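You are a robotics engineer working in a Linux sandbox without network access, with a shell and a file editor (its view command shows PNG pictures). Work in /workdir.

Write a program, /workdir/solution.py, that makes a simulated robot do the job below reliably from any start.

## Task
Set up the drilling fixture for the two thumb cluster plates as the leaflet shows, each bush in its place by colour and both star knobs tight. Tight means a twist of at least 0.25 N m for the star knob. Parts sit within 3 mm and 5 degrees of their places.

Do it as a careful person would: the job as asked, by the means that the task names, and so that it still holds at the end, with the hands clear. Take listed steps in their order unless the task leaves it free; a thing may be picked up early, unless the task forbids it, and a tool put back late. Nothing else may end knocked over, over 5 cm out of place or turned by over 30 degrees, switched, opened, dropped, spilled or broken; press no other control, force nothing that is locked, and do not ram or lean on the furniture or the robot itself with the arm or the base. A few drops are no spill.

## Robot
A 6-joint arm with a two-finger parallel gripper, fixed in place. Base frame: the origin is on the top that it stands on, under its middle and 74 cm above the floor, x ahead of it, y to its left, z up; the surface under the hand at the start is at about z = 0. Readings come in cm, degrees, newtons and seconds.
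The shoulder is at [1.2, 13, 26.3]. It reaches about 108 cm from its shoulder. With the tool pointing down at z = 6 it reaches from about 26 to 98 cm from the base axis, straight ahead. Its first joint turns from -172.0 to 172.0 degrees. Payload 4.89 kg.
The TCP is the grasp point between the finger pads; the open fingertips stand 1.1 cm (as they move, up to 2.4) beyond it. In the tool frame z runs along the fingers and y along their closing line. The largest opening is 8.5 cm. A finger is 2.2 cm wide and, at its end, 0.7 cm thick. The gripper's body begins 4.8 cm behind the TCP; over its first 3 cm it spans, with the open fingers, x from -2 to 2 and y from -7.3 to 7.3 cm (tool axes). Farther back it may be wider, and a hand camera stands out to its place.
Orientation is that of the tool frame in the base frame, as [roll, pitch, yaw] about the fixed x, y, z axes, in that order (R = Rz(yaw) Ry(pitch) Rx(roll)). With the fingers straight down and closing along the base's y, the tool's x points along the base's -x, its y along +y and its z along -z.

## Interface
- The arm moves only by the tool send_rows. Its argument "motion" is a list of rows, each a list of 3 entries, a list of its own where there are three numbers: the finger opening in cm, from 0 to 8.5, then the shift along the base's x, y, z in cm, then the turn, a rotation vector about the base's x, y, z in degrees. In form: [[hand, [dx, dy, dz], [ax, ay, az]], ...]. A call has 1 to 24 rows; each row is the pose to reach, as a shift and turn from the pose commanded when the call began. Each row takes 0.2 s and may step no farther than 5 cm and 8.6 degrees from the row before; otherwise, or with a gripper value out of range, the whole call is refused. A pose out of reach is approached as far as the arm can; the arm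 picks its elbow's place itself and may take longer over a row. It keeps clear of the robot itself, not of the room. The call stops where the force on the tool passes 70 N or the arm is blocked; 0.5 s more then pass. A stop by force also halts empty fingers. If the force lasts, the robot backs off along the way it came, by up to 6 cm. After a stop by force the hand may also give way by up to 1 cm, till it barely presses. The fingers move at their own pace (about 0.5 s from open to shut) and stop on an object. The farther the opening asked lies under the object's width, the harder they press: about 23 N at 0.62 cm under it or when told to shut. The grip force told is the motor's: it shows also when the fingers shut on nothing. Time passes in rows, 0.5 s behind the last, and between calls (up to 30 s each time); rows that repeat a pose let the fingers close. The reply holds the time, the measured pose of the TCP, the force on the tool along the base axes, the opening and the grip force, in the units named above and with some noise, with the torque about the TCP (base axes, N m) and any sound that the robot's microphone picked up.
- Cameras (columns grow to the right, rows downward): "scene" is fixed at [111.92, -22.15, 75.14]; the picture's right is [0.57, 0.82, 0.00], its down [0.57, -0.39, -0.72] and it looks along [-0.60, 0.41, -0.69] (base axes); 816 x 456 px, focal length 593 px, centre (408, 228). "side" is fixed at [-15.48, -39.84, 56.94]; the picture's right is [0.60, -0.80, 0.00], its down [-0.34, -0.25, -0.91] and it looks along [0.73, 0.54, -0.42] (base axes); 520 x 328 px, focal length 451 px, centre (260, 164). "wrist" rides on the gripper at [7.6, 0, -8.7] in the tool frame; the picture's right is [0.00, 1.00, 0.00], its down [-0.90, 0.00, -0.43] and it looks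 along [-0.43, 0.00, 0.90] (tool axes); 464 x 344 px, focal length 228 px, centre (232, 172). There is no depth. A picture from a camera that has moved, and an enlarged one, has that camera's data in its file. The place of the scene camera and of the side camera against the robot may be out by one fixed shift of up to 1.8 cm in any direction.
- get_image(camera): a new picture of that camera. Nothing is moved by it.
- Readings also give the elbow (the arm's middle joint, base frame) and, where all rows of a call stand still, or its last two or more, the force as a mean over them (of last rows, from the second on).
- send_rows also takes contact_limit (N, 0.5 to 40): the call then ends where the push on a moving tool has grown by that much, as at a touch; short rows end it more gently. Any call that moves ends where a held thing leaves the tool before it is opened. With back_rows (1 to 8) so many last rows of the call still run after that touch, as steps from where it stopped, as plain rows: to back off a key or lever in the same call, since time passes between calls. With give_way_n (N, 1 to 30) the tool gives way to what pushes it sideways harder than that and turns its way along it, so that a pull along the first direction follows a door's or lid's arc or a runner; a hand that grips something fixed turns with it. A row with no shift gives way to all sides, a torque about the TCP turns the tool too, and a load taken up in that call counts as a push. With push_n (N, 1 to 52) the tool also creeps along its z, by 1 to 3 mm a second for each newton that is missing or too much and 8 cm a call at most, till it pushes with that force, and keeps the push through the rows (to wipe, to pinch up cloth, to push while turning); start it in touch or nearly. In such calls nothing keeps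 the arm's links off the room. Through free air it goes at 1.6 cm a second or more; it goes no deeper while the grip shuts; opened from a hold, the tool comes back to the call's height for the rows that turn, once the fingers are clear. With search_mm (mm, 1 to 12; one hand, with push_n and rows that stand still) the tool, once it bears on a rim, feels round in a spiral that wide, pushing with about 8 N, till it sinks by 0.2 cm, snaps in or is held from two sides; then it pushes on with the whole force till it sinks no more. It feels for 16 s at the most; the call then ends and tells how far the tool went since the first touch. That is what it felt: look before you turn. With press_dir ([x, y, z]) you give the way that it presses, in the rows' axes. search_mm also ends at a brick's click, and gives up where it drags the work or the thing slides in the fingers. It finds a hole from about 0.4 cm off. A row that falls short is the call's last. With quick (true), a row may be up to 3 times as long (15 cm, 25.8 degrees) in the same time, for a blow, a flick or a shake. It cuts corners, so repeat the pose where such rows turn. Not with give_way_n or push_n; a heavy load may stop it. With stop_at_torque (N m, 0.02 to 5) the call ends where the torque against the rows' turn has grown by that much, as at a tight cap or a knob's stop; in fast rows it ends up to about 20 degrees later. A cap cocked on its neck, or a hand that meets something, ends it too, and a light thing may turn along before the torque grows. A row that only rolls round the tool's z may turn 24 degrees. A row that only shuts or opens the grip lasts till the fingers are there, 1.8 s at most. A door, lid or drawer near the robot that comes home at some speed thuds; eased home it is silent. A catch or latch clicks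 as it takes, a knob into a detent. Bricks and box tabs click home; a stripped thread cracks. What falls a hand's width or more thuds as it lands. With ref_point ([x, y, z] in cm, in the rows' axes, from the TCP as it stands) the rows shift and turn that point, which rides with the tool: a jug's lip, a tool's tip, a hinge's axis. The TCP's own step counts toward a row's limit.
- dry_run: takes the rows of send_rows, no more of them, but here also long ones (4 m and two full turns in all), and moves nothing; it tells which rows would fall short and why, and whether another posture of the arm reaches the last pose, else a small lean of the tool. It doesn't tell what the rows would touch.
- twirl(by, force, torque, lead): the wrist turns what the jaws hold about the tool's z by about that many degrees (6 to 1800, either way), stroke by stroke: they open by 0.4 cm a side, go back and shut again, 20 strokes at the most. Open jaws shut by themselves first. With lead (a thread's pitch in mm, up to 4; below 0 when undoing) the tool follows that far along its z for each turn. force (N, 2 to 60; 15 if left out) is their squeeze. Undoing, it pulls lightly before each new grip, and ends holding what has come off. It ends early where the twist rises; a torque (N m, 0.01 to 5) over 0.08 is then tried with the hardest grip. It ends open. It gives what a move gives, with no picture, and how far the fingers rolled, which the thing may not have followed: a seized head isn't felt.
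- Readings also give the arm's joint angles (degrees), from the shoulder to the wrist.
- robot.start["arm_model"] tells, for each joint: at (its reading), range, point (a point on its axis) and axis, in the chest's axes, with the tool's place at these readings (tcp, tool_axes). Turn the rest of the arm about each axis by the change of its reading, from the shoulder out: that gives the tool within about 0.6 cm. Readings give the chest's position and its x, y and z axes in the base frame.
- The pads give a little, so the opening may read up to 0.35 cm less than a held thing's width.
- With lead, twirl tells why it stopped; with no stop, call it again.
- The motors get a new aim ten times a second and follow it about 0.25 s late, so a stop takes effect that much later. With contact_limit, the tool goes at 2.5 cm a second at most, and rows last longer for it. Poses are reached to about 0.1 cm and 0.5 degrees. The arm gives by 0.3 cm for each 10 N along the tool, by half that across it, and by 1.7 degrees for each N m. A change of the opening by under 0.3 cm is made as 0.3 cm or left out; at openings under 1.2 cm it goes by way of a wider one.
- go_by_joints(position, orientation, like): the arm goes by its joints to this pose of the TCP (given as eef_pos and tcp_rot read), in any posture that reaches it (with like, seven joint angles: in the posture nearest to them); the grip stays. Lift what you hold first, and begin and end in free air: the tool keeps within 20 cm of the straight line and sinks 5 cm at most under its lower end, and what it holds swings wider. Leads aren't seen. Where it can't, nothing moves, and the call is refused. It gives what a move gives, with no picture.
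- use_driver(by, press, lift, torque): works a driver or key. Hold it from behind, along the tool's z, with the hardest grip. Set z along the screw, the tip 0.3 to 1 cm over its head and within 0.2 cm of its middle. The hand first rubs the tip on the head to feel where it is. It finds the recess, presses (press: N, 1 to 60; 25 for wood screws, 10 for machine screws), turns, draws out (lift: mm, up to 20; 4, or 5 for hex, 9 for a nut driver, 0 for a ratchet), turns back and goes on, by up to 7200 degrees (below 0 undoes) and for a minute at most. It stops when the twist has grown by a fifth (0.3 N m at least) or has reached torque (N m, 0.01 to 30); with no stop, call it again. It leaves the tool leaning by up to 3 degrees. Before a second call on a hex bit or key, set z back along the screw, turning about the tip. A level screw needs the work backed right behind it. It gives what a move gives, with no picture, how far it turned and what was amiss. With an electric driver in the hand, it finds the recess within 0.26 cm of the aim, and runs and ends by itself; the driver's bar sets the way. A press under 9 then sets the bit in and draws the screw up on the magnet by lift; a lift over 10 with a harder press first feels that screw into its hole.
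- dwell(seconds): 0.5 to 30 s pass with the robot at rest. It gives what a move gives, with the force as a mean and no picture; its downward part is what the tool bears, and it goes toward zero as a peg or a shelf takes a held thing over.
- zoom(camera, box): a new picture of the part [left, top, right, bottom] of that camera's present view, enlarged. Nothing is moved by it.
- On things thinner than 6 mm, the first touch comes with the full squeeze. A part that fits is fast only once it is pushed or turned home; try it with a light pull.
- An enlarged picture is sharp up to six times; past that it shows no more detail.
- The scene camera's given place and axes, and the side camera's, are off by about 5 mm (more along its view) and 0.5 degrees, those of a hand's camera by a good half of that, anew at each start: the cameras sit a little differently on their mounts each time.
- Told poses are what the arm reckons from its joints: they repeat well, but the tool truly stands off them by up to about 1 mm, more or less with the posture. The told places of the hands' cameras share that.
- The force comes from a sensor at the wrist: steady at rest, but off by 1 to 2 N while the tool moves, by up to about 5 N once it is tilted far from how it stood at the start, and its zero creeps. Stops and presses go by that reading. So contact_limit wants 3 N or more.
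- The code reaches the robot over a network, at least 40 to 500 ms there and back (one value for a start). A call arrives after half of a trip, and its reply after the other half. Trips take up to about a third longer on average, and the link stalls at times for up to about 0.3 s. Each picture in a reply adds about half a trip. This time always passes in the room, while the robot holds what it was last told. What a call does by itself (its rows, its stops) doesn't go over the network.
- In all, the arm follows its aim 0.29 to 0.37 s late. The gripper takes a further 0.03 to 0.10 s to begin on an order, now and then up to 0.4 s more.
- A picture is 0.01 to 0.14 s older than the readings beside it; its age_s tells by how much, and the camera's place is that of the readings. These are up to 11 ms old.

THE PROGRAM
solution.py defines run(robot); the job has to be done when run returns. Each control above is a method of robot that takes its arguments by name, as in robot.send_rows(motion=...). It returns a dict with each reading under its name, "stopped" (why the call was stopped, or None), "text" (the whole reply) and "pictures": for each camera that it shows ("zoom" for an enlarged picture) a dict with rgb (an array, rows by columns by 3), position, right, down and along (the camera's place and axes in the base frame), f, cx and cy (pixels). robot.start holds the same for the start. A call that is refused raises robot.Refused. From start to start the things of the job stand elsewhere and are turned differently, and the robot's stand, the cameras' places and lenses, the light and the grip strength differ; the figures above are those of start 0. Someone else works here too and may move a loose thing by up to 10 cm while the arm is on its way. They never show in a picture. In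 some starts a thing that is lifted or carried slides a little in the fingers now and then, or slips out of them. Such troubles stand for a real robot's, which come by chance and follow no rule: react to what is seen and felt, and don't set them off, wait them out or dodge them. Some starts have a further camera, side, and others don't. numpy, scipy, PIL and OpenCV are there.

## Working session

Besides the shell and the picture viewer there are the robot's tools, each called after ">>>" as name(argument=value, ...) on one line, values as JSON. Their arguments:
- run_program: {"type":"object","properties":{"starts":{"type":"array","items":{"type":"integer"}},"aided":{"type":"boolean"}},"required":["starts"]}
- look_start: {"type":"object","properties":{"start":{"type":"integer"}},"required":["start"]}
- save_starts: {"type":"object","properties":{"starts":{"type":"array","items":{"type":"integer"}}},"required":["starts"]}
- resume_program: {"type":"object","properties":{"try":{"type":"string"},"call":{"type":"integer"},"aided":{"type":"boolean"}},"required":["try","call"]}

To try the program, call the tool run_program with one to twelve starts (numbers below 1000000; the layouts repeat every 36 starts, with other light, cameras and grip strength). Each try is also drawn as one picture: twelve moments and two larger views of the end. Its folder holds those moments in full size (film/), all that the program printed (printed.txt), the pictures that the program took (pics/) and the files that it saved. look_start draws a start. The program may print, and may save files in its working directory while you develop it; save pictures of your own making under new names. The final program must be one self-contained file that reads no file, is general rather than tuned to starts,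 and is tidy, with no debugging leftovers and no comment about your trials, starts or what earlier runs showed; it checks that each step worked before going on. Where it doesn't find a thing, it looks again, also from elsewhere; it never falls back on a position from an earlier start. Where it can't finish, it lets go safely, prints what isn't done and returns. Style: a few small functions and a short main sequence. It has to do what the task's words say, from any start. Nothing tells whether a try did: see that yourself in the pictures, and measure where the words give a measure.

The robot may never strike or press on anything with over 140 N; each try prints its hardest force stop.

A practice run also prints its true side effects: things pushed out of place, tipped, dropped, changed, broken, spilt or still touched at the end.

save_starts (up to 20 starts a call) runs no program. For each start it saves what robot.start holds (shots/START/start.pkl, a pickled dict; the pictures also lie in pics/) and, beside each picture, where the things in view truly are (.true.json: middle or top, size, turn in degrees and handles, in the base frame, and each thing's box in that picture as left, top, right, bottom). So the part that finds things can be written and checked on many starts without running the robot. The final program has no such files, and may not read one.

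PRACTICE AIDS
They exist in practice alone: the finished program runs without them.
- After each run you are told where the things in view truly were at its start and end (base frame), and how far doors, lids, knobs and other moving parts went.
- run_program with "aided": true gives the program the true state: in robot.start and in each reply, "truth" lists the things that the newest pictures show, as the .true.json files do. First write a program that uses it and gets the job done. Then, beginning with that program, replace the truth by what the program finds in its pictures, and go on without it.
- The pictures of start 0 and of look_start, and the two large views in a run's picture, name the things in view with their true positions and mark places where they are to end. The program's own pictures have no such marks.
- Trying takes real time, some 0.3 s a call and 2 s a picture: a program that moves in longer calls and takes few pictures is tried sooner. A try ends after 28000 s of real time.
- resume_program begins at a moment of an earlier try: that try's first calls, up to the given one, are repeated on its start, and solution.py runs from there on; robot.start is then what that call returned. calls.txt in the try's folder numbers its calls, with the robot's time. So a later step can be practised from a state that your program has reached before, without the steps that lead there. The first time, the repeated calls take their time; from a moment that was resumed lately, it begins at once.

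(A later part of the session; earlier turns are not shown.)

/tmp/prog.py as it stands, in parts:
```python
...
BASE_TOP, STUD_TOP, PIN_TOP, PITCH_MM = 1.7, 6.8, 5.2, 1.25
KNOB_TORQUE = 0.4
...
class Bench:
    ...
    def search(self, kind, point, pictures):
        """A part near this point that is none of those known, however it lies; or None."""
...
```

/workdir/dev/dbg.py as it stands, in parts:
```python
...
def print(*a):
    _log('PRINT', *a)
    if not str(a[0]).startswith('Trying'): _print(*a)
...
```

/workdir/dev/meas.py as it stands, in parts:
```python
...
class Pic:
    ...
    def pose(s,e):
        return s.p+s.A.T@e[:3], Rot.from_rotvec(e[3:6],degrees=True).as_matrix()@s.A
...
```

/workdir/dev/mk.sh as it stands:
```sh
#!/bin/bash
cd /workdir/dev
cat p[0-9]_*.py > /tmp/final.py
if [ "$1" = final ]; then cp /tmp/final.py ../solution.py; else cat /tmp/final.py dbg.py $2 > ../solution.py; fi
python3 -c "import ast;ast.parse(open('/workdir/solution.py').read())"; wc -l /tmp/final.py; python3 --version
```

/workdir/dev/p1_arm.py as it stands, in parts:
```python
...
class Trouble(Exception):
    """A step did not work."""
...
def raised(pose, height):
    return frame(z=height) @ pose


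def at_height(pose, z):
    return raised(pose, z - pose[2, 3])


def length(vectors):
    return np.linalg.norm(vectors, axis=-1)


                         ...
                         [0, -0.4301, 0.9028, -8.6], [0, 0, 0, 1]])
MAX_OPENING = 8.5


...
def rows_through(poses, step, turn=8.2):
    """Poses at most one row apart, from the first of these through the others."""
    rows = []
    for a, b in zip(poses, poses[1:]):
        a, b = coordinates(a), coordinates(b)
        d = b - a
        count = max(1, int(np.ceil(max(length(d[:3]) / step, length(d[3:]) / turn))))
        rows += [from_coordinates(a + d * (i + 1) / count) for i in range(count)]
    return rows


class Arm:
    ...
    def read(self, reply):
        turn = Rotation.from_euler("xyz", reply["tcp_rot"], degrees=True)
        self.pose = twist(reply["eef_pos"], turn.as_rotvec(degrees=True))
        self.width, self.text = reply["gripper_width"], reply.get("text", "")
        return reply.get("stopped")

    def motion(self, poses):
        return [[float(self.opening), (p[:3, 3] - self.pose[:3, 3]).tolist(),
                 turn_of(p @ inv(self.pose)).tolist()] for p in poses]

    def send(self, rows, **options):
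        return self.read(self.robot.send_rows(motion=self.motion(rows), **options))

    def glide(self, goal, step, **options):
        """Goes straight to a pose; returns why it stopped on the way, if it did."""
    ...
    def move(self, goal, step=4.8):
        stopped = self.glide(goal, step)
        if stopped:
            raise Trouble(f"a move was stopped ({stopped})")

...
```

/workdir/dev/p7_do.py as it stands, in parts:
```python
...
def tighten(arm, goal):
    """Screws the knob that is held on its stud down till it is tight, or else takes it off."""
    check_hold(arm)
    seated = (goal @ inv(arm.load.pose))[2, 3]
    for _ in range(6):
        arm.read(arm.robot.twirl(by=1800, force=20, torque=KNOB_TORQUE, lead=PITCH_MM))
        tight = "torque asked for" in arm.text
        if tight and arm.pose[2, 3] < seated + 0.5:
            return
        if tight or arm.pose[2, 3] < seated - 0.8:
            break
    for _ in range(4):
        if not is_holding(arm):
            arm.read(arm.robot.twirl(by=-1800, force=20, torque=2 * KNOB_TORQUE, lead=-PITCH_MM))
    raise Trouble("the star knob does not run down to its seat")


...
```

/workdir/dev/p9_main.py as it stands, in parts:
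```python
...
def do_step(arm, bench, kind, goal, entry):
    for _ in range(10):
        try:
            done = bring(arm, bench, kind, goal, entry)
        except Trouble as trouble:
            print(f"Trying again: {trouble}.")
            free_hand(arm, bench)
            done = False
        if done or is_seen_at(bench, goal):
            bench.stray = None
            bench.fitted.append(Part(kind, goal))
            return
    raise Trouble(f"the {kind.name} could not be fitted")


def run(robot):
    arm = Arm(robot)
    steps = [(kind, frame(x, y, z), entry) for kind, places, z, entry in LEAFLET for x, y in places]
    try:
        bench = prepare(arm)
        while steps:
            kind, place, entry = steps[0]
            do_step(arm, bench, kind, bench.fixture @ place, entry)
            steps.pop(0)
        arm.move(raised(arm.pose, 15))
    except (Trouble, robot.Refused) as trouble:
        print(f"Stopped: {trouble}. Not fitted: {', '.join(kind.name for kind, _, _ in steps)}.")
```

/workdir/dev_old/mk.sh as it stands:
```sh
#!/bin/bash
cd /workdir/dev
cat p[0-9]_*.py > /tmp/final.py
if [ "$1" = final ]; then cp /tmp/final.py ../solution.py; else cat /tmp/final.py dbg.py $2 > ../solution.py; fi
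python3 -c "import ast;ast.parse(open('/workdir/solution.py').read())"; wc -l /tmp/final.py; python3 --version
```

```bash
cd /workdir; grep -n "DROP\|HUNT\|PRINT\|DONE\|plan" runs/021_start1/log.txt | cut -c1-230 | tail -75
```

```text
251:1475.1 c972    plan clamp washer [5.08 0.87 4.25] tilt 0 to [  1.5  -15.83   0.  ] 0 cpu 6.3 dry 0 None
252:1475.1 c972    plan clamp washer [5.08 0.87 4.25] tilt 0 to [ 10.83 -15.83   0.  ] 0 cpu 6.3 dry 0 None
253:1475.1 c972    plan clamp washer [5.08 0.87 4.25] tilt 0 to [ -7.83 -15.83   0.  ] 0 cpu 6.2 dry 0 None
254:1475.1 c972    plan clamp washer [5.08 0.87 4.25] tilt 0 to [9.8 0.  5.3] 0 cpu 6.2 dry 0 None
255:1518.4 c984    HUNT clamp washer at [8. 0. 2.] cpu 1 ('mid', array([ 56.11, -28.7 ,   4.38]), 'fx', array([5.05, 0.89, 4.38]), 'tilt 0 share 0.85') truth [([56.2, -28.8, 4.5], 0), ([45.0, -18.9, 5.5], 0)]
256:1518.4 c984    plan clamp washer [5.05 0.89 4.18] tilt 0 to [9.8 0.  5.3] 0 cpu 6.5 dry 0 None
257:1518.4 c984    plan clamp washer [5.05 0.89 4.18] tilt 0 to [  1.5  -15.83   0.  ] 0 cpu 6.9 dry 0 None
258:1518.4 c984    plan clamp washer [5.05 0.89 4.18] tilt 0 to [ 10.83 -15.83   0.  ] 0 cpu 6.8 dry 0 None
259:1518.4 c984    plan clamp washer [5.05 0.89 4.18] tilt 0 to [ -7.83 -15.83   0.  ] 0 cpu 6.9 dry 0 None
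260:1518.4 c984    plan clamp washer [5.05 0.89 4.18] tilt 0 to [9.8 0.  5.3] 0 cpu 6.9 dry 0 None
261:1562.8 c996    HUNT clamp washer at [26.  0.  2.] cpu 1 None truth [([56.2, -28.8, 4.5], 0), ([45.0, -18.9, 5.5], 0)]
263:1580.1 c1012 PRINT Trying again: no clamp washer was found that can be taken.
266:1644.0 c1058   HUNT clamp washer at [-8.  0.  2.] cpu 1 ('mid', array([ 56.15, -28.72,   4.43]), 'fx', array([5.08, 0.9 , 4.43]), 'tilt 0 share 0.74') truth [([56.2, -28.8, 4.5], 0), ([45.0, -18.9, 5.5], 0)]
267:1644.0 c1058   plan clamp washer [5.08 0.9  4.23] tilt 0 to [9.8 0.  5.3] 0 cpu 6.2 dry 0 None
268:1644.0 c1058   plan clamp washer [5.08 0.9  4.23] tilt 0 to [  3.17 -15.83   0.  ] 0 cpu 6.2 dry 0 None
269:1644.0 c1058   plan clamp washer [5.08 0.9  4.23] tilt 0 to [ -6.17 -15.83   0.  ] 0 cpu 6.1 dry 0 None
270:1644.0 c1058   plan clamp washer [5.08 0.9  4.23] tilt 0 to [ 12.5  -15.83   0.  ] 0 cpu 6.2 dry 0 None
271:1644.0 c1058   plan clamp washer [5.08 0.9  4.23] tilt 0 to [9.8 0.  5.3] 0 cpu 6.2 dry 0 None
272:1687.1 c1070   HUNT clamp washer at [8. 0. 2.] cpu 1 ('mid', array([ 56.11, -28.69,   4.43]), 'fx', array([5.04, 0.89, 4.43]), 'tilt 0 share 0.86') truth [([56.2, -28.8, 4.5], 0), ([45.0, -18.9, 5.5], 0)]
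273:1687.1 c1070   plan clamp washer [5.04 0.89 4.23] tilt 0 to [9.8 0.  5.3] 0 cpu 6.2 dry 0 None
274:1687.1 c1070   plan clamp washer [5.04 0.89 4.23] tilt 0 to [  3.17 -15.83   0.  ] 0 cpu 6.2 dry 0 None
275:1687.1 c1070   plan clamp washer [5.04 0.89 4.23] tilt 0 to [ -6.17 -15.83   0.  ] 0 cpu 6.2 dry 0 None
276:1687.1 c1070   plan clamp washer [5.04 0.89 4.23] tilt 0 to [ 12.5  -15.83   0.  ] 0 cpu 6.2 dry 0 None
277:1687.1 c1070   plan clamp washer [5.04 0.89 4.23] tilt 0 to [9.8 0.  5.3] 0 cpu 6.2 dry 0 None
278:1731.1 c1082   HUNT clamp washer at [26.  0.  2.] cpu 1 None truth [([56.2, -28.8, 4.5], 0), ([45.0, -18.9, 5.5], 0)]
280:1747.6 c1098 PRINT Trying again: no clamp washer was found that can be taken.
283:1808.4 c1145   HUNT clamp washer at [-8.  0.  2.] cpu 1 ('mid', array([ 56.12, -28.74,   4.44]), 'fx', array([5.08, 0.87, 4.44]), 'tilt 0 share 0.73') truth [([56.2, -28.8, 4.5], 0), ([45.0, -18.9, 5.5], 0)]
284:1808.4 c1145   plan clamp washer [5.08 0.87 4.24] tilt 0 to [9.8 0.  5.3] 0 cpu 6.1 dry 0 None
285:1808.4 c1145   plan clamp washer [5.08 0.87 4.24] tilt 0 to [  3.17 -15.83   0.  ] 0 cpu 6.2 dry 0 None
286:1808.4 c1145   plan clamp washer [5.08 0.87 4.24] tilt 0 to [ -6.17 -15.83   0.  ] 0 cpu 6.3 dry 0 None
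287:1808.4 c1145   plan clamp washer [5.08 0.87 4.24] tilt 0 to [ 12.5  -15.83   0.  ] 0 cpu 6.2 dry 0 None
288:1808.4 c1145   plan clamp washer [5.08 0.87 4.24] tilt 0 to [9.8 0.  5.3] 0 cpu 6.7 dry 0 None
289:1853.4 c1158   HUNT clamp washer at [8. 0. 2.] cpu 1 ('mid', array([ 56.11, -28.7 ,   4.4 ]), 'fx', array([5.04, 0.89, 4.4 ]), 'tilt 0 share 0.89') truth [([56.2, -28.8, 4.5], 0), ([45.0, -18.9, 5.5], 0)]
290:1853.4 c1158   plan clamp washer [5.04 0.89 4.2 ] tilt 0 to [9.8 0.  5.3] 0 cpu 6.1 dry 0 None
291:1853.4 c1158   plan clamp washer [5.04 0.89 4.2 ] tilt 0 to [  3.17 -15.83   0.  ] 0 cpu 6.0 dry 0 None
292:1853.4 c1158   plan clamp washer [5.04 0.89 4.2 ] tilt 0 to [ -6.17 -15.83   0.  ] 0 cpu 5.8 dry 0 None
293:1853.4 c1158   plan clamp washer [5.04 0.89 4.2 ] tilt 0 to [ 12.5  -15.83   0.  ] 0 cpu 5.7 dry 0 None
294:1853.4 c1158   plan clamp washer [5.04 0.89 4.2 ] tilt 0 to [9.8 0.  5.3] 0 cpu 5.8 dry 0 None
295:1896.8 c1170   HUNT clamp washer at [26.  0.  2.] cpu 1 None truth [([56.2, -28.8, 4.5], 0), ([45.0, -18.9, 5.5], 0)]
297:1913.1 c1186 PRINT Trying again: no clamp washer was found that can be taken.
300:1973.8 c1233   HUNT clamp washer at [-8.  0.  2.] cpu 0 ('mid', array([ 56.14, -28.73,   4.43]), 'fx', array([5.09, 0.88, 4.43]), 'tilt 0 share 0.74') truth [([56.2, -28.8, 4.5], 0), ([45.0, -18.9, 5.5], 0)]
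301:1973.8 c1233   plan clamp washer [5.09 0.88 4.23] tilt 0 to [9.8 0.  5.3] 0 cpu 5.4 dry 0 None
302:1973.8 c1233   plan clamp washer [5.09 0.88 4.23] tilt 0 to [  3.5  -15.83   0.  ] 0 cpu 5.3 dry 0 None
303:1973.8 c1233   plan clamp washer [5.09 0.88 4.23] tilt 0 to [ -5.83 -15.83   0.  ] 0 cpu 5.4 dry 0 None
304:1973.8 c1233   plan clamp washer [5.09 0.88 4.23] tilt 0 to [ 12.83 -15.83   0.  ] 0 cpu 5.6 dry 0 None
305:1973.8 c1233   plan clamp washer [5.09 0.88 4.23] tilt 0 to [9.8 0.  5.3] 0 cpu 5.8 dry 0 None
306:2016.4 c1246   HUNT clamp washer at [8. 0. 2.] cpu 1 ('mid', array([ 56.1 , -28.71,   4.39]), 'fx', array([5.05, 0.88, 4.39]), 'tilt 0 share 0.83') truth [([56.2, -28.8, 4.5], 0), ([45.0, -18.9, 5.5], 0)]
307:2016.4 c1246   plan clamp washer [5.05 0.88 4.19] tilt 0 to [9.8 0.  5.3] 0 cpu 6.1 dry 0 None
308:2016.4 c1246   plan clamp washer [5.05 0.88 4.19] tilt 0 to [  3.5  -15.83   0.  ] 0 cpu 6.2 dry 0 None
309:2016.4 c1246   plan clamp washer [5.05 0.88 4.19] tilt 0 to [ -5.83 -15.83   0.  ] 0 cpu 6.1 dry 0 None
310:2016.4 c1246   plan clamp washer [5.05 0.88 4.19] tilt 0 to [ 12.83 -15.83   0.  ] 0 cpu 6.2 dry 0 None
311:2016.4 c1246   plan clamp washer [5.05 0.88 4.19] tilt 0 to [9.8 0.  5.3] 0 cpu 6.1 dry 0 None
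312:2060.7 c1258   HUNT clamp washer at [26.  0.  2.] cpu 1 None truth [([56.2, -28.8, 4.5], 0), ([45.0, -18.9, 5.5], 0)]
314:2079.0 c1274 PRINT Trying again: no clamp washer was found that can be taken.
315:2085.3 c1276 PRINT FAILED the clamp washer could not be fitted
317:2089.2 c1282   plan star knob [30.62  8.75  0.  ] tilt 0 to [-9.8  0.   5.7] 0 cpu 0.9 dry 0 slant 0/0 tool [ 0.   -0.    3.44] take 0.0/4.95 leave 0.0/4.95
320:2109.9 c1293   DROP star knob [23.88  7.23  7.94]
321:2109.9 c1293 PRINT Trying again: a move was stopped (the held thing left the tool).
322:2126.6 c1307   HUNT star knob at [23.88  7.23  2.  ] cpu 5 ('mid', array([ 79.72, -41.22,   1.2 ]), 'fx', array([30.59,  8.73,  1.2 ]), 'tilt 0 share 0.93') truth [([79.7, -41.3, 1.3], 0), ([87.8, -39.1, 1.3], 0)]
323:2126.6 c1308   plan star knob [30.59  8.73 -0.1 ] tilt 0 to [-9.8  0.   5.7] 0 cpu 0.1 dry 0 slant 0/0 tool [0.   0.   3.44] take 0.0/4.95 leave 0.0/4.95
327:2152.0 c1319   DROP star knob [17.14  5.78  7.96]
328:2152.0 c1319 PRINT Trying again: a move was stopped (the held thing left the tool).
329:2170.3 c1334   HUNT star knob at [17.14  5.8   2.  ] cpu 5 ('mid', array([ 74.54, -37.86,   1.21]), 'fx', array([24.55,  7.44,  1.21]), 'tilt 0 share 0.93') truth [([74.6, -37.9, 1.3], 0), ([87.8, -39.1, 1.3], 0)]
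330:2170.3 c1335   plan star knob [24.55  7.44 -0.09] tilt 0 to [-9.8  0.   5.7] 0 cpu 0.1 dry 0 slant 0/0 tool [0.   0.   3.44] take 0.2/4.95 leave 0.0/4.95
338:2234.2 c1353 DONE star knob
340:2239.3 c1359   plan star knob [34.73 15.94  0.  ] tilt 0 to [9.8 0.  5.7] 0 cpu 0.1 dry 0 slant 0/0 tool [ 0.   -0.    3.44] take 0.0/4.95 leave 0.0/4.95
345:2261.8 c1373   DROP star knob [9.77 0.07 7.35]
346:2261.8 c1373 PRINT Trying again: a move was stopped (the held thing left the tool).
349:2287.1 c1392   HUNT star knob at [34.75 15.9   2.  ] cpu 4 ('mid', array([ 87.74, -39.13,   1.24]), 'fx', array([34.78, 15.89,  1.24]), 'tilt 0 share 0.96') truth [([45.0, -18.9, 7.6], 0), ([87.8, -39.2, 1.3], 0)]
350:2287.1 c1393   plan star knob [34.78 15.89 -0.06] tilt 0 to [9.8 0.  5.7] 0 cpu 0.1 dry 0 slant 0/0 tool [ 0.   -0.    3.44] take 0.0/4.95 leave 0.0/4.95
353:2307.8 c1403   DROP star knob [34.81 15.9   4.89]
354:2307.8 c1403 PRINT Trying again: a move was stopped (the held thing left the tool).
355:2324.3 c1417   HUNT star knob at [34.81 15.9   2.  ] cpu 4 ('mid', array([ 87.75, -39.1 ,   1.22]), 'fx', array([34.77, 15.91,  1.22]), 'tilt 0 share 0.95') truth [([45.0, -18.9, 7.6], 0), ([87.8, -39.2, 1.3], 0)]
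356:2324.3 c1418   plan star knob [34.77 15.91 -0.08] tilt 0 to [9.8 0.  5.7] 0 cpu 0.1 dry 0 slant 0/0 tool [ 0.   -0.    3.44] take 0.0/4.95 leave 0.0/4.95
364:2384.7 c1436 DONE star knob
```

```bash
cd /workdir; ls runs; for f in runs/*/log.txt; do n=$(grep -c "Trying" $f); d=$(grep -c DONE $f); dr=$(grep -c DROP $f); echo "$f retries=$n done=$d forced=$dr $(grep -c 'send_rows.*left the\|send_rows.*leaves\|send_rows.*slip' $f)"; done
```

```text
002_start0
003_start17
004_start0
005_start0
006_start0
007_start0
008_start12
008_start14
008_start2
009_start10
009_start13
009_start16
009_start17
009_start4
009_start5
009_start6
009_start8
010_start0
010_start12
010_start2
011_start10
011_start13
011_start6
012_start13
013_start0
013_start1
013_start11
013_start14
013_start15
013_start2
013_start3
013_start4
013_start5
013_start7
013_start8
013_start9
014_start9
015_start9
016_start1
017_start0
018_start0
019_start9
020_start0
020_start12
020_start8
020_start9
021_start1
021_start10
021_start14
021_start17
021_start3
021_start6
runs/011_start10/log.txt retries=7 done=15 forced=0 0
runs/011_start13/log.txt retries=0 done=16 forced=0 0
runs/011_start6/log.txt retries=6 done=2 forced=0 0
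runs/013_start0/log.txt retries=7 done=4 forced=0 0
runs/013_start1/log.txt retries=1 done=16 forced=0 0
runs/013_start11/log.txt retries=0 done=16 forced=0 0
runs/013_start14/log.txt retries=5 done=9 forced=0 0
runs/013_start15/log.txt retries=0 done=2 forced=0 0
runs/013_start2/log.txt retries=0 done=16 forced=0 0
runs/013_start3/log.txt retries=1 done=16 forced=0 0
runs/013_start4/log.txt retries=0 done=16 forced=0 0
runs/013_start5/log.txt retries=1 done=16 forced=0 0
runs/013_start7/log.txt retries=6 done=2 forced=0 0
runs/013_start8/log.txt retries=0 done=5 forced=0 0
runs/013_start9/log.txt retries=2 done=4 forced=0 0
runs/020_start0/log.txt retries=0 done=6 forced=0 0
runs/020_start12/log.txt retries=0 done=6 forced=0 0
runs/020_start8/log.txt retries=1 done=6 forced=0 1
runs/020_start9/log.txt retries=0 done=6 forced=0 0
runs/021_start1/log.txt retries=19 done=15 forced=9 0
runs/021_start17/log.txt retries=8 done=16 forced=5 3
runs/021_start3/log.txt retries=4 done=7 forced=3 0
runs/021_start6/log.txt retries=2 done=1 forced=1 0
```

```bash
cd /workdir; grep -h "Trying" runs/01[0-9]_*/log.txt runs/020_*/log.txt | sed 's/.*PRINT//' | sort | uniq -c | sort -rn | head -30; grep -n "no longer\|left the\|slip" runs/01[0-9]_*/log.txt runs/020_*/log.txt | grep send_rows | cut -c1-330 | head -30
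```

```text
     13  Trying again: no clear way.
     10  Trying again: no backing board was found that can be taken.
      5  Trying again: the fingers met something beside the black bush.
      3  Trying again: the drill template is no longer where it was.
      2  Trying again: a move was stopped (out of reach).
      1  Trying again: the gold bush is not in the hand.
      1  Trying again: the backing board does not go into its place.
      1  Trying again: a move was stopped (stopped in row 7: the held thing left the tool; the commanded pose is now the measured one).
      1  Trying again: a move was stopped (stopped in row 17: the held thing left the tool; the commanded pose is now the measured one).
runs/020_start8/log.txt:37: 159.2 c102      send_rows {} | stopped in row 17: the held thing left the tool; the commanded pose is now the measured one [-1.12 -1.74 10.1 ] [-0.9  0.   0.6] w 0.0 []
```

```bash
cd /workdir; grep -n "held thing left\|not in the hand" runs/*/log.txt | grep -v "Trying again: a move was stopped (the held" | cut -c1-260; grep -n "look_in_hand" runs/0[12]*/log.txt | awk '{print}' | python3 -c "
import sys,re,numpy as np
for l in sys.stdin:
    m=re.search(r'share (\S+) d \[(.*?)\] rot \[(.*?)\]',l)
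    d=np.array(m.group(2).split(),float); r=np.array(m.group(3).split(),float)
    if float(m.group(1))>0.5 and (np.linalg.norm(d)>0.3 or np.linalg.norm(r)>5): print(l.strip()[:170])
" | head -40
```

```text
runs/011_start6/log.txt:36: 120.2 c90   PRINT Trying again: a move was stopped (stopped in row 7: the held thing left the tool; the commanded pose is now the measured one).
runs/013_start1/log.txt:83: 229.1 c184  PRINT Trying again: the gold bush is not in the hand.
runs/020_start8/log.txt:37: 159.2 c102      send_rows {} | stopped in row 17: the held thing left the tool; the commanded pose is now the measured one [-1.12 -1.74 10.1 ] [-0.9  0.   0.6] w 0.0 []
runs/020_start8/log.txt:38: 159.2 c102  PRINT Trying again: a move was stopped (stopped in row 17: the held thing left the tool; the commanded pose is now the measured one).
runs/021_start17/log.txt:128: 536.1 c358      send_rows {} | stopped in row 10: the held thing left the tool; the commanded pose is now the measured one [ 16.69 -25.27   6.74] [ 0.4 -0.3  0.1] w 0.0 []
runs/021_start17/log.txt:129: 536.1 c358  PRINT Trying again: a move was stopped (stopped in row 10: the held thing left the tool; the commanded pose is now the measured one).
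runs/021_start17/log.txt:154: 656.6 c433      send_rows {} | stopped in row 4: the held thing left the tool; the commanded pose is now the measured one [ 18.07 -25.63   4.76] [ 2.   0.6 -0.3] w 0.0 []
runs/021_start17/log.txt:155: 656.6 c433  PRINT Trying again: a move was stopped (stopped in row 4: the held thing left the tool; the commanded pose is now the measured one).
runs/021_start17/log.txt:177: 770.8 c512      send_rows {} | stopped in row 4: the held thing left the tool; the commanded pose is now the measured one [  5.41 -15.86   4.62] [ 0.6 -0.3 -0.2] w 0.0 []
runs/021_start17/log.txt:178: 770.8 c512  PRINT Trying again: a move was stopped (stopped in row 4: the held thing left the tool; the commanded pose is now the measured one).
runs/011_start10/log.txt:140: 585.4 c367      fit look_in_hand clamp washer share 0.77 d [ 0.32  0.1  -0.44] rot [-1.16 -5.29 -0.  ]
runs/011_start10/log.txt:151: 638.6 c390      fit look_in_hand clamp washer share 0.81 d [ 0.36  0.08 -0.5 ] rot [-2.17 -6.44  0.04]
runs/011_start13/log.txt:144: 428.4 c339      fit look_in_hand clamp washer share 0.88 d [ 0.32 -0.18 -0.46] rot [-4.51 -4.67  0.01]
runs/011_start6/log.txt:18:  59.6 c47       fit look_in_hand locating pin share 0.66 d [-0.18 -0.04 -0.86] rot [-1.46  3.82  0.01]
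runs/013_start0/log.txt:20:  95.2 c77       fit look_in_hand locating pin share 0.60 d [ 0.07  0.11 -1.07] rot [-4.25  5.64  0.04]
runs/013_start11/log.txt:155: 440.6 c344      fit look_in_hand clamp washer share 0.87 d [ 0.28 -0.13 -0.17] rot [-2.   -1.63 -0.01]
runs/013_start11/log.txt:166: 469.7 c367      fit look_in_hand clamp washer share 0.91 d [ 0.35 -0.22 -0.36] rot [-3.2  -4.03  0.01]
runs/013_start14/log.txt:18:  62.6 c47       fit look_in_hand locating pin share 0.53 d [-0.69 -0.26  0.02] rot [ 0.84 -0.05  0.  ]
runs/013_start14/log.txt:120: 316.6 c258      fit look_in_hand black bush share 0.87 d [ 0.01 -0.34  0.68] rot [4.05 0.04 0.16]
runs/013_start15/log.txt:53: 150.9 c316      fit look_in_hand backing board share 0.85 d [-0.05  0.04  1.02] rot [ 6.4   3.35 -0.19]
runs/013_start15/log.txt:77: 196.4 c358      fit look_in_hand backing board share 0.95 d [0. 0. 1.] rot [5.72 4.34 0.17]
runs/013_start2/log.txt:166: 426.1 c358      fit look_in_hand clamp washer share 0.92 d [-0.   -0.31 -0.36] rot [-5.54  3.42  0.05]
runs/013_start2/log.txt:197: 649.8 c407      fit look_in_hand star knob share 0.83 d [-0.03  0.01  0.47] rot [ 0.52  0.62 -0.01]
runs/013_start5/log.txt:18:  73.6 c48       fit look_in_hand locating pin share 0.58 d [-0.21 -0.11 -0.64] rot [ 0.01  3.57 -0.01]
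runs/020_start9/log.txt:18:  62.9 c54       fit look_in_hand locating pin share 0.65 d [ 0.05 -0.05 -1.28] rot [3.13 5.7  0.01]
runs/021_start17/log.txt:107: 463.3 c309      fit look_in_hand gold bush share 0.82 d [-0.01  0.36  0.07] rot [ 1.12 -0.42  0.  ]
runs/021_start17/log.txt:169: 743.6 c492      fit look_in_hand black bush share 0.82 d [-0.11  0.34  0.04] rot [2.69 0.5  0.02]
runs/021_start6/log.txt:18:  64.0 c53       fit look_in_hand locating pin share 0.68 d [-0.16 -0.09 -0.9 ] rot [ 0.29  4.44 -0.01]
```

```bash
cd /workdir/dev; python3 - <<'E'
import re
s=open('p1_arm.py').read()
s=s.replace("""        count = max(1, int(np.ceil(max(length(d[:3]) / step, length(d[3:]) / turn))))
""","""        count = int(max(length(d[:3]) / step, (length(d[3:6]) + abs(d[6])) / turn)) + 1
""")
s=s.replace("""    def send(self, rows, **options):
        return self.read(self.robot.send_rows(motion=self.motion(rows), **options))
""","""    def call(self, control, **arguments):
        try:
            return self.read(control(**arguments))
        except self.robot.Refused as refusal:
            raise Trouble(f"the robot refused ({refusal})") from refusal

    def send(self, rows, **options):
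        return self.call(self.robot.send_rows, motion=self.motion(rows), **options)

    def twirl(self, turn, torque):
        self.call(self.robot.twirl, by=turn, force=20, torque=torque, lead=np.sign(turn).item() * PITCH_MM)
""")
s=s.replace("MAX_OPENING = 8.5\n","MAX_OPENING = 8.5\n")
open('p1_arm.py','w').write(s)
s=open('p7_do.py').read()
s=s.replace("arm.read(arm.robot.twirl(by=1800, force=20, torque=KNOB_TORQUE, lead=PITCH_MM))","arm.twirl(1800, KNOB_TORQUE)")
s=s.replace("arm.read(arm.robot.twirl(by=-1800, force=20, torque=2 * KNOB_TORQUE, lead=-PITCH_MM))","arm.twirl(-1800, 2 * KNOB_TORQUE)")
open('p7_do.py','w').write(s)
s=open('p9_main.py').read()
s=s.replace("""        arm.move(raised(arm.pose, 15))
    except (Trouble, robot.Refused) as trouble:
        print(f"Stopped: {trouble}. Not fitted: {', '.join(kind.name for kind, _, _ in steps)}.")
""","""    except Trouble as trouble:
        print(f"Stopped: {trouble}. Not fitted: {', '.join(kind.name for kind, _, _ in steps)}.")
    arm.glide(at_height(arm.pose, max(arm.pose[2, 3], 24)), 4.8)
""")
open('p9_main.py','w').write(s)
E
grep -n "twirl" *.py | grep -v "^c\|^x\|^m"; ./mk.sh dev; cd ..; grep -n "twirl" runs/013_start2/log.txt | cut -c1-400 | head -8
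```

```text
drop.py:30:    check_hold(arm); arm.read(arm.robot.twirl(by=400, force=20, torque=KNOB_TORQUE, lead=PITCH_MM))
p1_arm.py:170:    def twirl(self, turn, torque):
p1_arm.py:171:        self.call(self.robot.twirl, by=turn, force=20, torque=torque, lead=np.sign(turn).item() * PITCH_MM)
p7_do.py:271:        arm.twirl(1800, KNOB_TORQUE)
p7_do.py:279:            arm.twirl(-1800, 2 * KNOB_TORQUE)
1569 /tmp/final.py
Python 3.13.15
184: 527.6 c386      twirl {'by': 1800, 'force': 20, 'torque': 0.4, 'lead': 1.25} | fingers rolled: 1050.0 strokes: 7 [-9.85  0.02  9.51] [ 0.1 -0.7 -0.5] w 5.57 []
185: 589.4 c387      twirl {'by': 1800, 'force': 20, 'torque': 0.4, 'lead': 1.25} | fingers rolled: 900.0 strokes: 6 [-9.82  0.07  9.19] [ 0.  -0.4 -0.3] w 5.57 []
186: 625.1 c388      twirl {'by': 1800, 'force': 20, 'torque': 0.4, 'lead': 1.25} | fingers rolled: 230.0 strokes: 4 stopped: the twist at the wrist rose to the torque asked for [-9.76  0.09  9.08] [ 0.  -0.4 -0.1] w 5.68 []
202: 719.7 c412      twirl {'by': 1800, 'force': 20, 'torque': 0.4, 'lead': 1.25} | fingers rolled: 1050.0 strokes: 7 [9.8  0.04 9.22] [-0.1 -0.5  0. ] w 5.57 []
203: 782.7 c413      twirl {'by': 1800, 'force': 20, 'torque': 0.4, 'lead': 1.25} | fingers rolled: 900.0 strokes: 6 [9.8  0.02 9.1 ] [-0.2 -0.3 -0.3] w 5.57 []
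204: 817.2 c414      twirl {'by': 1800, 'force': 20, 'torque': 0.4, 'lead': 1.25} | fingers rolled: 236.0 strokes: 4 stopped: the twist at the wrist rose to the torque asked for [9.8  0.04 9.05] [ 0.3 -0.9 -0.3] w 5.57 []
```

```bash
cd /workdir/dev; python3 - <<'E'
s=open('p1_arm.py').read()
s=s.replace("""        self.call(self.robot.twirl, by=turn, force=20, torque=torque, lead=np.sign(turn).item() * PITCH_MM)
""","""        lead = PITCH_MM if turn > 0 else -PITCH_MM
        self.call(self.robot.twirl, by=turn, force=20, torque=torque, lead=lead)
""")
open('p1_arm.py','w').write(s)
E
./mk.sh dev
```

```text
1570 /tmp/final.py
Python 3.13.15
```

>>> run_program(starts=[38,42,43,46,50,51,52,54,55,36,44,45], aided=true)

```text
start 38: the program ran to its end; ended at 991 s after 448 calls; force stops 0; side effects: none; picture: runs/022_start38/film.png
truly, at the start (base frame, cm): backing board middle [30.6, -36.8, 0.5], turned -82.0 degrees; thumb cluster plate middle [21.5, -19.1, 1.6], turned -84.0 degrees; thumb cluster plate middle [30.7, -17.9, 1.6], turned -81.0 degrees; drill template middle [29.9, -56.6, 0.5], turned -86.0 degrees; wide drill bush middle [16.6, -66.6, 1.6], turned -90.0 degrees; narrow drill bush middle [9.6, -65.6, 1.0], turned 99.0 degrees; narrow drill bush middle [8.9, -76.5, 1.0], turned -158.0 degrees; wide drill bush middle [-1.7, -67.1, 1.0], turned 25.0 degrees; locating pin middle [21.0, -62.6, 3.0], turned -90.0 degrees; clamp strap middle [27.2, -71.9, 0.5], turned -87.0 degrees; clamp washer middle [21.0, -70.6, 2.2], turned -90.0 degrees; locating pin middle [21.0, -66.6, 3.0], turned -90.0 degrees; clamp strap middle [1.9, -76.7, 0.5], turned -166.0 degrees; clamp washer middle [21.0, -74.6, 2.2], turned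 -90.0 degrees; star knob middle [25.4, -80.7, 1.3], turned -85.0 degrees; star knob middle [40.8, -75.4, 1.3], turned -99.0 degrees
truly, at the end (base frame, cm): backing board middle [18.5, -45.1, 2.3], turned -90.0 degrees; thumb cluster plate middle [18.5, -45.1, 2.8], turned -90.0 degrees; thumb cluster plate middle [18.5, -45.1, 3.1], turned -90.0 degrees; drill template middle [18.5, -45.0, 3.8], turned -90.0 degrees; wide drill bush middle [17.3, -41.5, 4.3], turned -106.0 degrees; narrow drill bush middle [19.9, -43.6, 4.3], turned 129.0 degrees; narrow drill bush middle [17.2, -45.8, 4.3], turned 112.0 degrees; wide drill bush middle [19.9, -48.1, 4.3], turned 42.0 degrees; locating pin middle [19.9, -39.4, 2.8], turned -91.0 degrees; clamp strap middle [18.6, -35.3, 4.8], turned -88.0 degrees; clamp washer middle [18.6, -35.2, 5.5], turned -89.0 degrees; locating pin middle [17.2, -50.4, 2.8], turned -90.0 degrees; clamp strap middle [18.5, -54.8, 4.8], turned -91.0 degrees; clamp washer middle [18.5, -54.7, 5.5], turned -90.0 degrees; star knob middle [18.5, -35.2, 7.0], turned -132.0 degrees; star knob middle [18.5, -54.8, 7.0], turned -161.0 degrees
t=991 retries=1

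start 42: the program ran to its end; ended at 1289 s after 606 calls; force stops 0; side effects: none; picture: runs/022_start42/film.png
truly, at the start (base frame, cm): backing board middle [45.9, 40.3, 0.5], turned -5.0 degrees; thumb cluster plate middle [29.4, 18.0, 1.6], turned 3.0 degrees; thumb cluster plate middle [28.8, 27.2, 1.6], turned 5.0 degrees; drill template middle [73.0, 41.3, 0.5], turned 6.0 degrees; wide drill bush middle [70.3, 19.3, 1.0], turned -131.0 degrees; narrow drill bush middle [80.9, 34.8, 1.0], turned 47.0 degrees; narrow drill bush middle [82.4, 10.4, 1.0], turned 173.0 degrees; wide drill bush middle [90.1, 15.6, 1.0], turned 151.0 degrees; locating pin middle [80.0, 29.7, 3.0], turned 0.0 degrees; clamp strap middle [63.4, 3.8, 0.5], turned 50.0 degrees; clamp washer middle [88.0, 29.7, 2.2], turned 0.0 degrees; locating pin middle [84.0, 29.7, 3.0], turned 0.0 degrees; clamp strap middle [61.8, 17.6, 0.5], turned -117.0 degrees; clamp washer middle [92.0, 29.7, 2.2], turned 0.0 degrees; star knob middle [85.8, 52.0, 1.3], turned -134.0 degrees; star knob middle [93.1, 49.4, 1.3], turned -178.0 degrees
truly, at the end (base frame, cm): backing board middle [60.0, 28.6, 2.3], turned 0.0 degrees; thumb cluster plate middle [60.0, 28.5, 3.1], turned 0.0 degrees; thumb cluster plate middle [60.0, 28.6, 2.8], turned 0.0 degrees; drill template middle [60.0, 28.6, 3.8], turned 0.0 degrees; wide drill bush middle [56.4, 27.3, 4.3], turned -147.0 degrees; narrow drill bush middle [58.6, 29.9, 4.3], turned 62.0 degrees; narrow drill bush middle [60.8, 27.3, 4.3], turned -97.0 degrees; wide drill bush middle [63.0, 29.8, 4.3], turned 150.0 degrees; locating pin middle [54.4, 29.9, 2.8], turned 1.0 degrees; clamp strap middle [69.7, 28.4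, 4.8], turned 0.0 degrees; clamp washer middle [50.3, 28.5, 5.5], turned 0.0 degrees; locating pin middle [65.4, 27.2, 2.8], turned 0.0 degrees; clamp strap middle [50.3, 28.5, 4.8], turned 179.0 degrees; clamp washer middle [69.7, 28.5, 5.5], turned -2.0 degrees; star knob middle [69.8, 28.5, 7.0], turned -177.0 degrees; star knob middle [50.2, 28.5, 7.0], turned 152.0 degrees
t=1289 retries=2

start 43: the program ran to its end; ended at 1289 s after 547 calls; force stops 1, the hardest at 70 N; side effects: none; picture: runs/022_start43/film.png
truly, at the start (base frame, cm): backing board middle [45.3, 35.1, 0.5], turned 15.0 degrees; thumb cluster plate middle [26.8, 19.1, 1.6], turned -5.0 degrees; thumb cluster plate middle [27.5, 28.3, 1.6], turned -3.0 degrees; drill template middle [66.9, 33.6, 0.5], turned -17.0 degrees; wide drill bush middle [64.9, 9.7, 1.0], turned 60.0 degrees; narrow drill bush middle [58.2, 8.0, 1.0], turned 178.0 degrees; narrow drill bush middle [92.0, 19.0, 1.0], turned 99.0 degrees; wide drill bush middle [74.3, 6.4, 1.0], turned 61.0 degrees; locating pin middle [75.0, 24.7, 3.0], turned 0.0 degrees; clamp strap middle [86.0, 12.8, 0.5], turned -174.0 degrees; clamp washer middle [83.0, 24.7, 2.2], turned 0.0 degrees; locating pin middle [79.0, 24.7, 3.0], turned 0.0 degrees; clamp strap middle [48.9, 15.5, 0.5], turned 41.0 degrees; clamp washer middle [87.0, 24.7, 2.2], turned 0.0 degrees; star knob middle [87.9, 31.6, 1.3], turned 138.0 degrees; star knob middle [89.4, 41.4, 1.3], turned -32.0 degrees
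truly, at the end (base frame, cm): backing board middle [55.0, 23.5, 2.2], turned 0.0 degrees; thumb cluster plate middle [55.0, 23.5, 3.1], turned 0.0 degrees; thumb cluster plate middle [54.9, 23.5, 2.8], turned 0.0 degrees; drill template middle [55.0, 23.5, 3.8], turned 0.0 degrees; wide drill bush middle [51.4, 22.2, 4.3], turned 45.0 degrees; narrow drill bush middle [53.6, 24.9, 4.3], turned -166.0 degrees; narrow drill bush middle [55.8, 22.3, 4.3], turned -170.0 degrees; wide drill bush middle [58.0, 24.8, 4.3], turned 60.0 degrees; locating pin middle [49.4, 24.9, 2.8], turned 0.0 degrees; clamp strap middle [64.8, 23.5, 4.8], turned -180.0 degrees; clamp washer middle [45.2, 23.4, 5.5], turned 0.0 degrees; locating pin middle [60.4, 22.2, 2.8], turned 0.0 degrees; clamp strap middle [45.3, 23.5, 4.8], turned 180.0 degrees; clamp washer middle [64.8, 23.5, 5.5], turned 0.0 degrees; star knob middle [45.2, 23.5, 7.0], turned 94.0 degrees; star knob middle [64.8, 23.5, 7.0], turned -85.0 degrees
t=1288 retries=4

start 46: the program ran to its end; ended at 1074 s after 485 calls; force stops 0; side effects: none; picture: runs/022_start46/film.png
truly, at the start (base frame, cm): backing board middle [44.1, 14.6, 0.5], turned -140.0 degrees; thumb cluster plate middle [20.6, 22.4, 1.6], turned -13.0 degrees; thumb cluster plate middle [22.5, 31.4, 1.6], turned -11.0 degrees; drill template middle [59.8, 38.4, 0.5], turned -4.0 degrees; wide drill bush middle [72.1, 15.8, 1.0], turned -146.0 degrees; narrow drill bush middle [77.0, 14.1, 1.0], turned -19.0 degrees; narrow drill bush middle [86.4, 19.1, 1.0], turned -78.0 degrees; wide drill bush middle [82.4, 17.9, 1.0], turned 102.0 degrees; locating pin middle [70.0, 29.7, 3.0], turned 0.0 degrees; clamp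 strap middle [37.2, 37.8, 0.5], turned -168.0 degrees; clamp washer middle [78.0, 29.7, 2.2], turned 0.0 degrees; locating pin middle [74.0, 29.7, 3.0], turned 0.0 degrees; clamp strap middle [70.2, 51.0, 0.5], turned -30.0 degrees; clamp washer middle [82.0, 29.7, 2.2], turned 0.0 degrees; star knob middle [74.2, 37.3, 1.3], turned 29.0 degrees; star knob middle [86.0, 43.0, 1.3], turned 128.0 degrees
truly, at the end (base frame, cm): backing board middle [50.0, 28.5, 2.3], turned 0.0 degrees; thumb cluster plate middle [50.0, 28.5, 3.1], turned 0.0 degrees; thumb cluster plate middle [50.0, 28.5, 2.8], turned 0.0 degrees; drill template middle [50.0, 28.5, 3.8], turned 0.0 degrees; wide drill bush middle [46.4, 27.2, 4.3], turned -148.0 degrees; narrow drill bush middle [48.6, 29.7, 4.3], turned -3.0 degrees; narrow drill bush middle [50.8, 27.2, 4.3], turned 13.0 degrees; wide drill bush middle [53.0, 29.8, 4.3], turned 102.0 degrees; locating pin middle [44.4, 29.9, 2.8], turned 2.0 degrees; clamp strap middle [40.3, 28.4, 4.8], turned 180.0 degrees; clamp washer middle [40.2, 28.5, 5.5], turned -1.0 degrees; locating pin middle [55.4, 27.2, 2.8], turned 0.0 degrees; clamp strap middle [59.8, 28.5, 4.8], turned 0.0 degrees; clamp washer middle [59.7, 28.5, 5.5], turned 1.0 degrees; star knob middle [40.2, 28.5, 7.0], turned -27.0 degrees; star knob middle [59.8, 28.5, 7.0], turned 93.0 degrees
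t=1074 retries=2

start 50: the program ran to its end; ended at 986 s after 506 calls; force stops 0; side effects: none; picture: runs/022_start50/film.png
truly, at the start (base frame, cm): backing board middle [51.3, 2.7, 0.5], turned -14.0 degrees; thumb cluster plate middle [27.5, 20.6, 1.6], turned 7.0 degrees; thumb cluster plate middle [26.2, 29.7, 1.6], turned 9.0 degrees; drill template middle [72.5, 30.6, 0.5], turned -15.0 degrees; wide drill bush middle [66.6, 9.1, 1.0], turned -121.0 degrees; narrow drill bush middle [73.1, 9.0, 1.0], turned -113.0 degrees; narrow drill bush middle [90.6, 15.5, 0.9], turned 144.0 degrees; wide drill bush middle [77.3, 2.9, 1.0], turned -96.0 degrees; locating pin middle [75.0, 19.7, 3.0], turned 0.0 degrees; clamp strap middle [87.3, 44.0, 0.5], turned 111.0 degrees; clamp washer middle [83.0, 19.7, 2.2], turned 0.0 degrees; locating pin middle [79.0, 19.7, 3.0], turned 0.0 degrees; clamp strap middle [57.3, 31.0, 0.5], turned -116.0 degrees; clamp washer middle [87.0, 19.7, 2.2], turned 0.0 degrees; star knob middle [89.4, 26.3, 1.3], turned -16.0 degrees; star knob middle [81.0, 41.8, 1.3], turned 21.0 degrees
truly, at the end (base frame, cm): backing board middle [55.0, 18.5, 2.3], turned 0.0 degrees; thumb cluster plate middle [55.0, 18.5, 2.8], turned 0.0 degrees; thumb cluster plate middle [55.0, 18.5, 3.1], turned 0.0 degrees; drill template middle [55.0, 18.6, 3.8], turned 0.0 degrees; wide drill bush middle [51.4, 17.3, 4.3], turned -136.0 degrees; narrow drill bush middle [53.6, 19.9, 4.3], turned -97.0 degrees; narrow drill bush middle [55.9, 17.3, 4.3], turned -104.0 degrees; wide drill bush middle [58.0, 19.9, 4.3], turned -81.0 degrees; locating pin middle [49.4, 19.9, 2.8], turned 14.0 degrees; clamp strap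 middle [64.8, 18.5, 4.8], turned 0.0 degrees; clamp washer middle [45.2, 18.5, 5.5], turned 1.0 degrees; locating pin middle [60.4, 17.2, 2.8], turned 0.0 degrees; clamp strap middle [45.3, 18.4, 4.8], turned 180.0 degrees; clamp washer middle [64.8, 18.5, 5.5], turned 1.0 degrees; star knob middle [64.8, 18.5, 7.0], turned -71.0 degrees; star knob middle [45.2, 18.5, 7.0], turned -44.0 degrees
t=986 retries=1

start 51: the program did not end by itself; ended at 646 s after 392 calls; force stops 0; side effects: none; picture: runs/022_start51/film.png
truly, at the start (base frame, cm): backing board middle [36.3, -35.0, 0.5], turned 126.0 degrees; thumb cluster plate middle [28.7, -6.5, 1.6], turned -46.0 degrees; thumb cluster plate middle [35.2, 0.1, 1.6], turned -44.0 degrees; drill template middle [54.7, -12.3, 0.5], turned 126.0 degrees; wide drill bush middle [43.9, -44.2, 1.0], turned -120.0 degrees; narrow drill bush middle [50.5, -39.3, 1.0], turned -28.0 degrees; narrow drill bush middle [52.7, -62.3, 1.0], turned -29.0 degrees; wide drill bush middle [51.8, -51.9, 1.0], turned 11.0 degrees; locating pin middle [67.0, -39.1, 3.0], turned -45.0 degrees; clamp strap middle [65.3, -22.0, 0.5], turned -16.0 degrees; clamp washer middle [72.6, -44.7, 2.2], turned -45.0 degrees; locating pin middle [69.8, -41.9, 3.0], turned -45.0 degrees; clamp strap middle [78.3, -32.3, 0.5], turned 19.0 degrees; clamp washer middle [75.5, -47.6, 2.2], turned -45.0 degrees; star knob middle [79.9, -43.3, 1.3], turned -62.0 degrees; star knob middle [87.7, -30.7, 1.3], turned -23.0 degrees
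truly, at the end (base frame, cm): backing board middle [52.0, -25.8, 2.3], turned -45.0 degrees; thumb cluster plate middle [51.9, -25.8, 2.9], turned -45.0 degrees; thumb cluster plate middle [52.0, -25.8, 3.2], turned -45.0 degrees; drill template middle [52.0, -25.8, 3.8], turned -45.0 degrees; wide drill bush middle [48.6, -24.2, 4.4], turned -121.0 degrees; narrow drill bush middle [50.5, -39.3, 1.0], turned -28.0 degrees; narrow drill bush middle [52.7, -62.3, 1.0], turned -29.0 degrees; wide drill bush middle [43.4, -52.4, 1.0], turned 104.0 degrees; locating pin middle [49.0, -20.8, 2.8], turned -45.0 degrees; clamp strap middle [65.3, -22.0, 0.5], turned -16.0 degrees; clamp washer middle [72.6, -44.7, 2.2], turned -45.0 degrees; locating pin middle [54.9, -30.5, 2.8], turned -45.0 degrees; clamp strap middle [78.3, -32.3, 0.5], turned 19.0 degrees; clamp washer middle [75.5, -47.6, 2.2], turned -45.0 degrees; star knob middle [79.9, -43.3, 1.3], turned -62.0 degrees; star knob middle [87.7, -30.7, 1.3], turned -23.0 degrees

start 52: the simulator could not run this start; take another

start 54: the simulator could not run this start; take another

start 55: the program ran to its end; ended at 1084 s after 506 calls; force stops 0; side effects: none; picture: runs/022_start55/film.png
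truly, at the start (base frame, cm): backing board middle [45.5, 29.7, 0.5], turned -7.0 degrees; thumb cluster plate middle [35.3, 6.4, 1.6], turned 16.0 degrees; thumb cluster plate middle [32.7, 15.2, 1.6], turned 18.0 degrees; drill template middle [72.0, 28.3, 0.5], turned -7.0 degrees; wide drill bush middle [83.8, 28.1, 1.0], turned -92.0 degrees; narrow drill bush middle [82.9, 14.1, 1.6], turned 104.0 degrees; narrow drill bush middle [96.4, 19.2, 1.0], turned 4.0 degrees; wide drill bush middle [86.9, 14.6, 1.6], turned 7.0 degrees; locating pin middle [78.4, 18.0, 3.0], turned 7.0 degrees; clamp strap middle [63.7, -2.1, 0.5], turned -53.0 degrees; clamp washer middle [86.4, 19.0, 2.2], turned 7.0 degrees; locating pin middle [82.4, 18.5, 3.0], turned 7.0 degrees; clamp strap middle [86.6, 34.9, 0.5], turned 60.0 degrees; clamp washer middle [90.3, 19.5, 2.2], turned 7.0 degrees; star knob middle [94.7, 30.3, 1.3], turned -77.0 degrees; star knob middle [92.8, 40.1, 1.3], turned 89.0 degrees
truly, at the end (base frame, cm): backing board middle [60.0, 18.4, 2.3], turned 0.0 degrees; thumb cluster plate middle [60.0, 18.4, 2.8], turned 0.0 degrees; thumb cluster plate middle [59.9, 18.4, 3.1], turned 0.0 degrees; drill template middle [59.8, 18.4, 3.8], turned 0.0 degrees; wide drill bush middle [56.3, 17.1, 4.3], turned -117.0 degrees; narrow drill bush middle [58.4, 19.7, 4.3], turned 119.0 degrees; narrow drill bush middle [60.6, 17.1, 4.3], turned 109.0 degrees; wide drill bush middle [62.9, 19.7, 4.3], turned 38.0 degrees; locating pin middle [54.3, 19.9, 2.8], turned 11.0 degrees; clamp strap middle [50.2, 18.5, 4.8], turned -1.0 degrees; clamp washer middle [50.2, 18.5, 5.5], turned 9.0 degrees; locating pin middle [65.3, 17.1, 2.8], turned 11.0 degrees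; clamp strap middle [69.7, 18.5, 4.8], turned 1.0 degrees; clamp washer middle [69.8, 18.5, 5.5], turned 11.0 degrees; star knob middle [50.2, 18.5, 7.0], turned -132.0 degrees; star knob middle [69.8, 18.5, 7.0], turned 21.0 degrees
t=1084 retries=1

start 36: the simulator could not run this start; take another

start 44: the program ran to its end; ended at 1076 s after 463 calls; force stops 0; side effects: none; picture: runs/022_start44/film.png
truly, at the start (base frame, cm): backing board middle [37.9, -28.2, 0.5], turned 110.0 degrees; thumb cluster plate middle [26.5, -14.4, 1.6], turned -7.0 degrees; thumb cluster plate middle [27.4, -5.3, 1.6], turned -5.0 degrees; drill template middle [76.4, -31.1, 0.5], turned 151.0 degrees; wide drill bush middle [52.7, -41.2, 1.0], turned 109.0 degrees; narrow drill bush middle [69.2, -35.4, 1.0], turned 146.0 degrees; narrow drill bush middle [72.4, -50.7, 1.6], turned -45.0 degrees; wide drill bush middle [58.0, -48.4, 1.0], turned 175.0 degrees; locating pin middle [67.0, -39.1, 3.0], turned -45.0 degrees; clamp strap middle [68.0, -59.0, 0.5], turned -154.0 degrees; clamp washer middle [72.6, -44.7, 2.2], turned -45.0 degrees; locating pin middle [69.8, -41.9, 3.0], turned -45.0 degrees; clamp strap middle [91.5, -31.6, 0.5], turned -122.0 degrees; clamp washer middle [75.5, -47.6, 2.2], turned -45.0 degrees; star knob middle [82.4, -44.5, 1.3], turned -60.0 degrees; star knob middle [87.2, -38.6, 1.3], turned -39.0 degrees
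truly, at the end (base frame, cm): backing board middle [51.9, -25.8, 2.3], turned -45.0 degrees; thumb cluster plate middle [51.9, -25.8, 2.8], turned -45.0 degrees; thumb cluster plate middle [51.9, -25.8, 3.1], turned -45.0 degrees; drill template middle [51.9, -25.9, 3.8], turned -45.0 degrees; wide drill bush middle [48.5, -24.2, 4.3], turned 110.0 degrees; narrow drill bush middle [51.9, -23.9, 4.3], turned -124.0 degrees; narrow drill bush middle [51.5, -27.4, 4.3], turned -90.0 degrees; wide drill bush middle [55.0, -27.1, 4.3], turned -170.0 degrees; locating pin middle [48.9, -20.9, 2.8], turned -34.0 degrees; clamp strap middle [45.1, -18.9, 4.8], turned 135.0 degrees; clamp washer middle [45.1, -18.9, 5.5], turned -44.0 degrees; locating pin middle [54.9, -30.5, 2.8], turned -33.0 degrees; clamp strap middle [58.9, -32.7, 4.8], turned 135.0 degrees; clamp washer middle [58.9, -32.7, 5.5], turned -44.0 degrees; star knob middle [45.1, -18.9, 7.0], turned -116.0 degrees; star knob middle [58.9, -32.7, 7.0], turned -86.0 degrees
t=1076 retries=0

start 45: the program ran to its end; ended at 1359 s after 818 calls; force stops 0; side effects: none; picture: runs/022_start45/film.png
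truly, at the start (base frame, cm): backing board middle [53.9, 4.3, 0.5], turned -50.0 degrees; thumb cluster plate middle [24.5, 7.4, 1.6], turned -76.0 degrees; thumb cluster plate middle [33.4, 9.8, 1.6], turned -74.0 degrees; drill template middle [68.7, -13.4, 0.5], turned -41.0 degrees; wide drill bush middle [52.9, -35.3, 1.0], turned -144.0 degrees; narrow drill bush middle [49.3, -31.2, 1.0], turned 79.0 degrees; narrow drill bush middle [71.1, -40.1, 1.0], turned -79.0 degrees; wide drill bush middle [60.4, -44.2, 1.0], turned -63.0 degrees; locating pin middle [67.0, -25.0, 3.0], turned -45.0 degrees; clamp strap middle [46.8, -23.2, 0.5], turned 176.0 degrees; clamp washer middle [72.6, -30.6, 2.2], turned -45.0 degrees; locating pin middle [69.8, -27.8, 3.0], turned -45.0 degrees; clamp strap middle [81.1, -23.6, 0.5], turned -43.0 degrees; clamp washer middle [75.4, -33.4, 2.2], turned -45.0 degrees; star knob middle [80.4, -36.8, 1.3], turned -174.0 degrees; star knob middle [89.7, -24.4, 1.3], turned 47.0 degrees
truly, at the end (base frame, cm): backing board middle [52.0, -11.7, 2.3], turned -45.0 degrees; thumb cluster plate middle [52.0, -11.7, 3.1], turned -45.0 degrees; thumb cluster plate middle [52.0, -11.7, 2.8], turned -45.0 degrees; drill template middle [52.0, -11.7, 3.8], turned -45.0 degrees; wide drill bush middle [48.5, -10.1, 4.3], turned -160.0 degrees; narrow drill bush middle [51.7, -13.1, 4.3], turned 169.0 degrees; narrow drill bush middle [51.9, -9.8, 4.3], turned -4.0 degrees; wide drill bush middle [55.0, -12.8, 4.3], turned -64.0 degrees; locating pin middle [49.0, -6.7, 2.8], turned -45.0 degrees; clamp strap middle [59.0, -18.6, 4.8], turned 135.0 degrees; locating pin middle [54.9, -16.4, 2.8], turned -45.0 degrees; clamp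 strap middle [45.1, -4.8, 4.8], turned -45.0 degrees; clamp washer middle [58.9, -18.7, 5.5], turned -43.0 degrees; star knob middle [45.0, -4.7, 7.0], turned 138.0 degrees; star knob middle [58.9, -18.6, 7.0], turned -12.0 degrees; bush stand middle [69.6, -30.8, 1.2], turned -45.0 degrees
t=1359 retries=3
```

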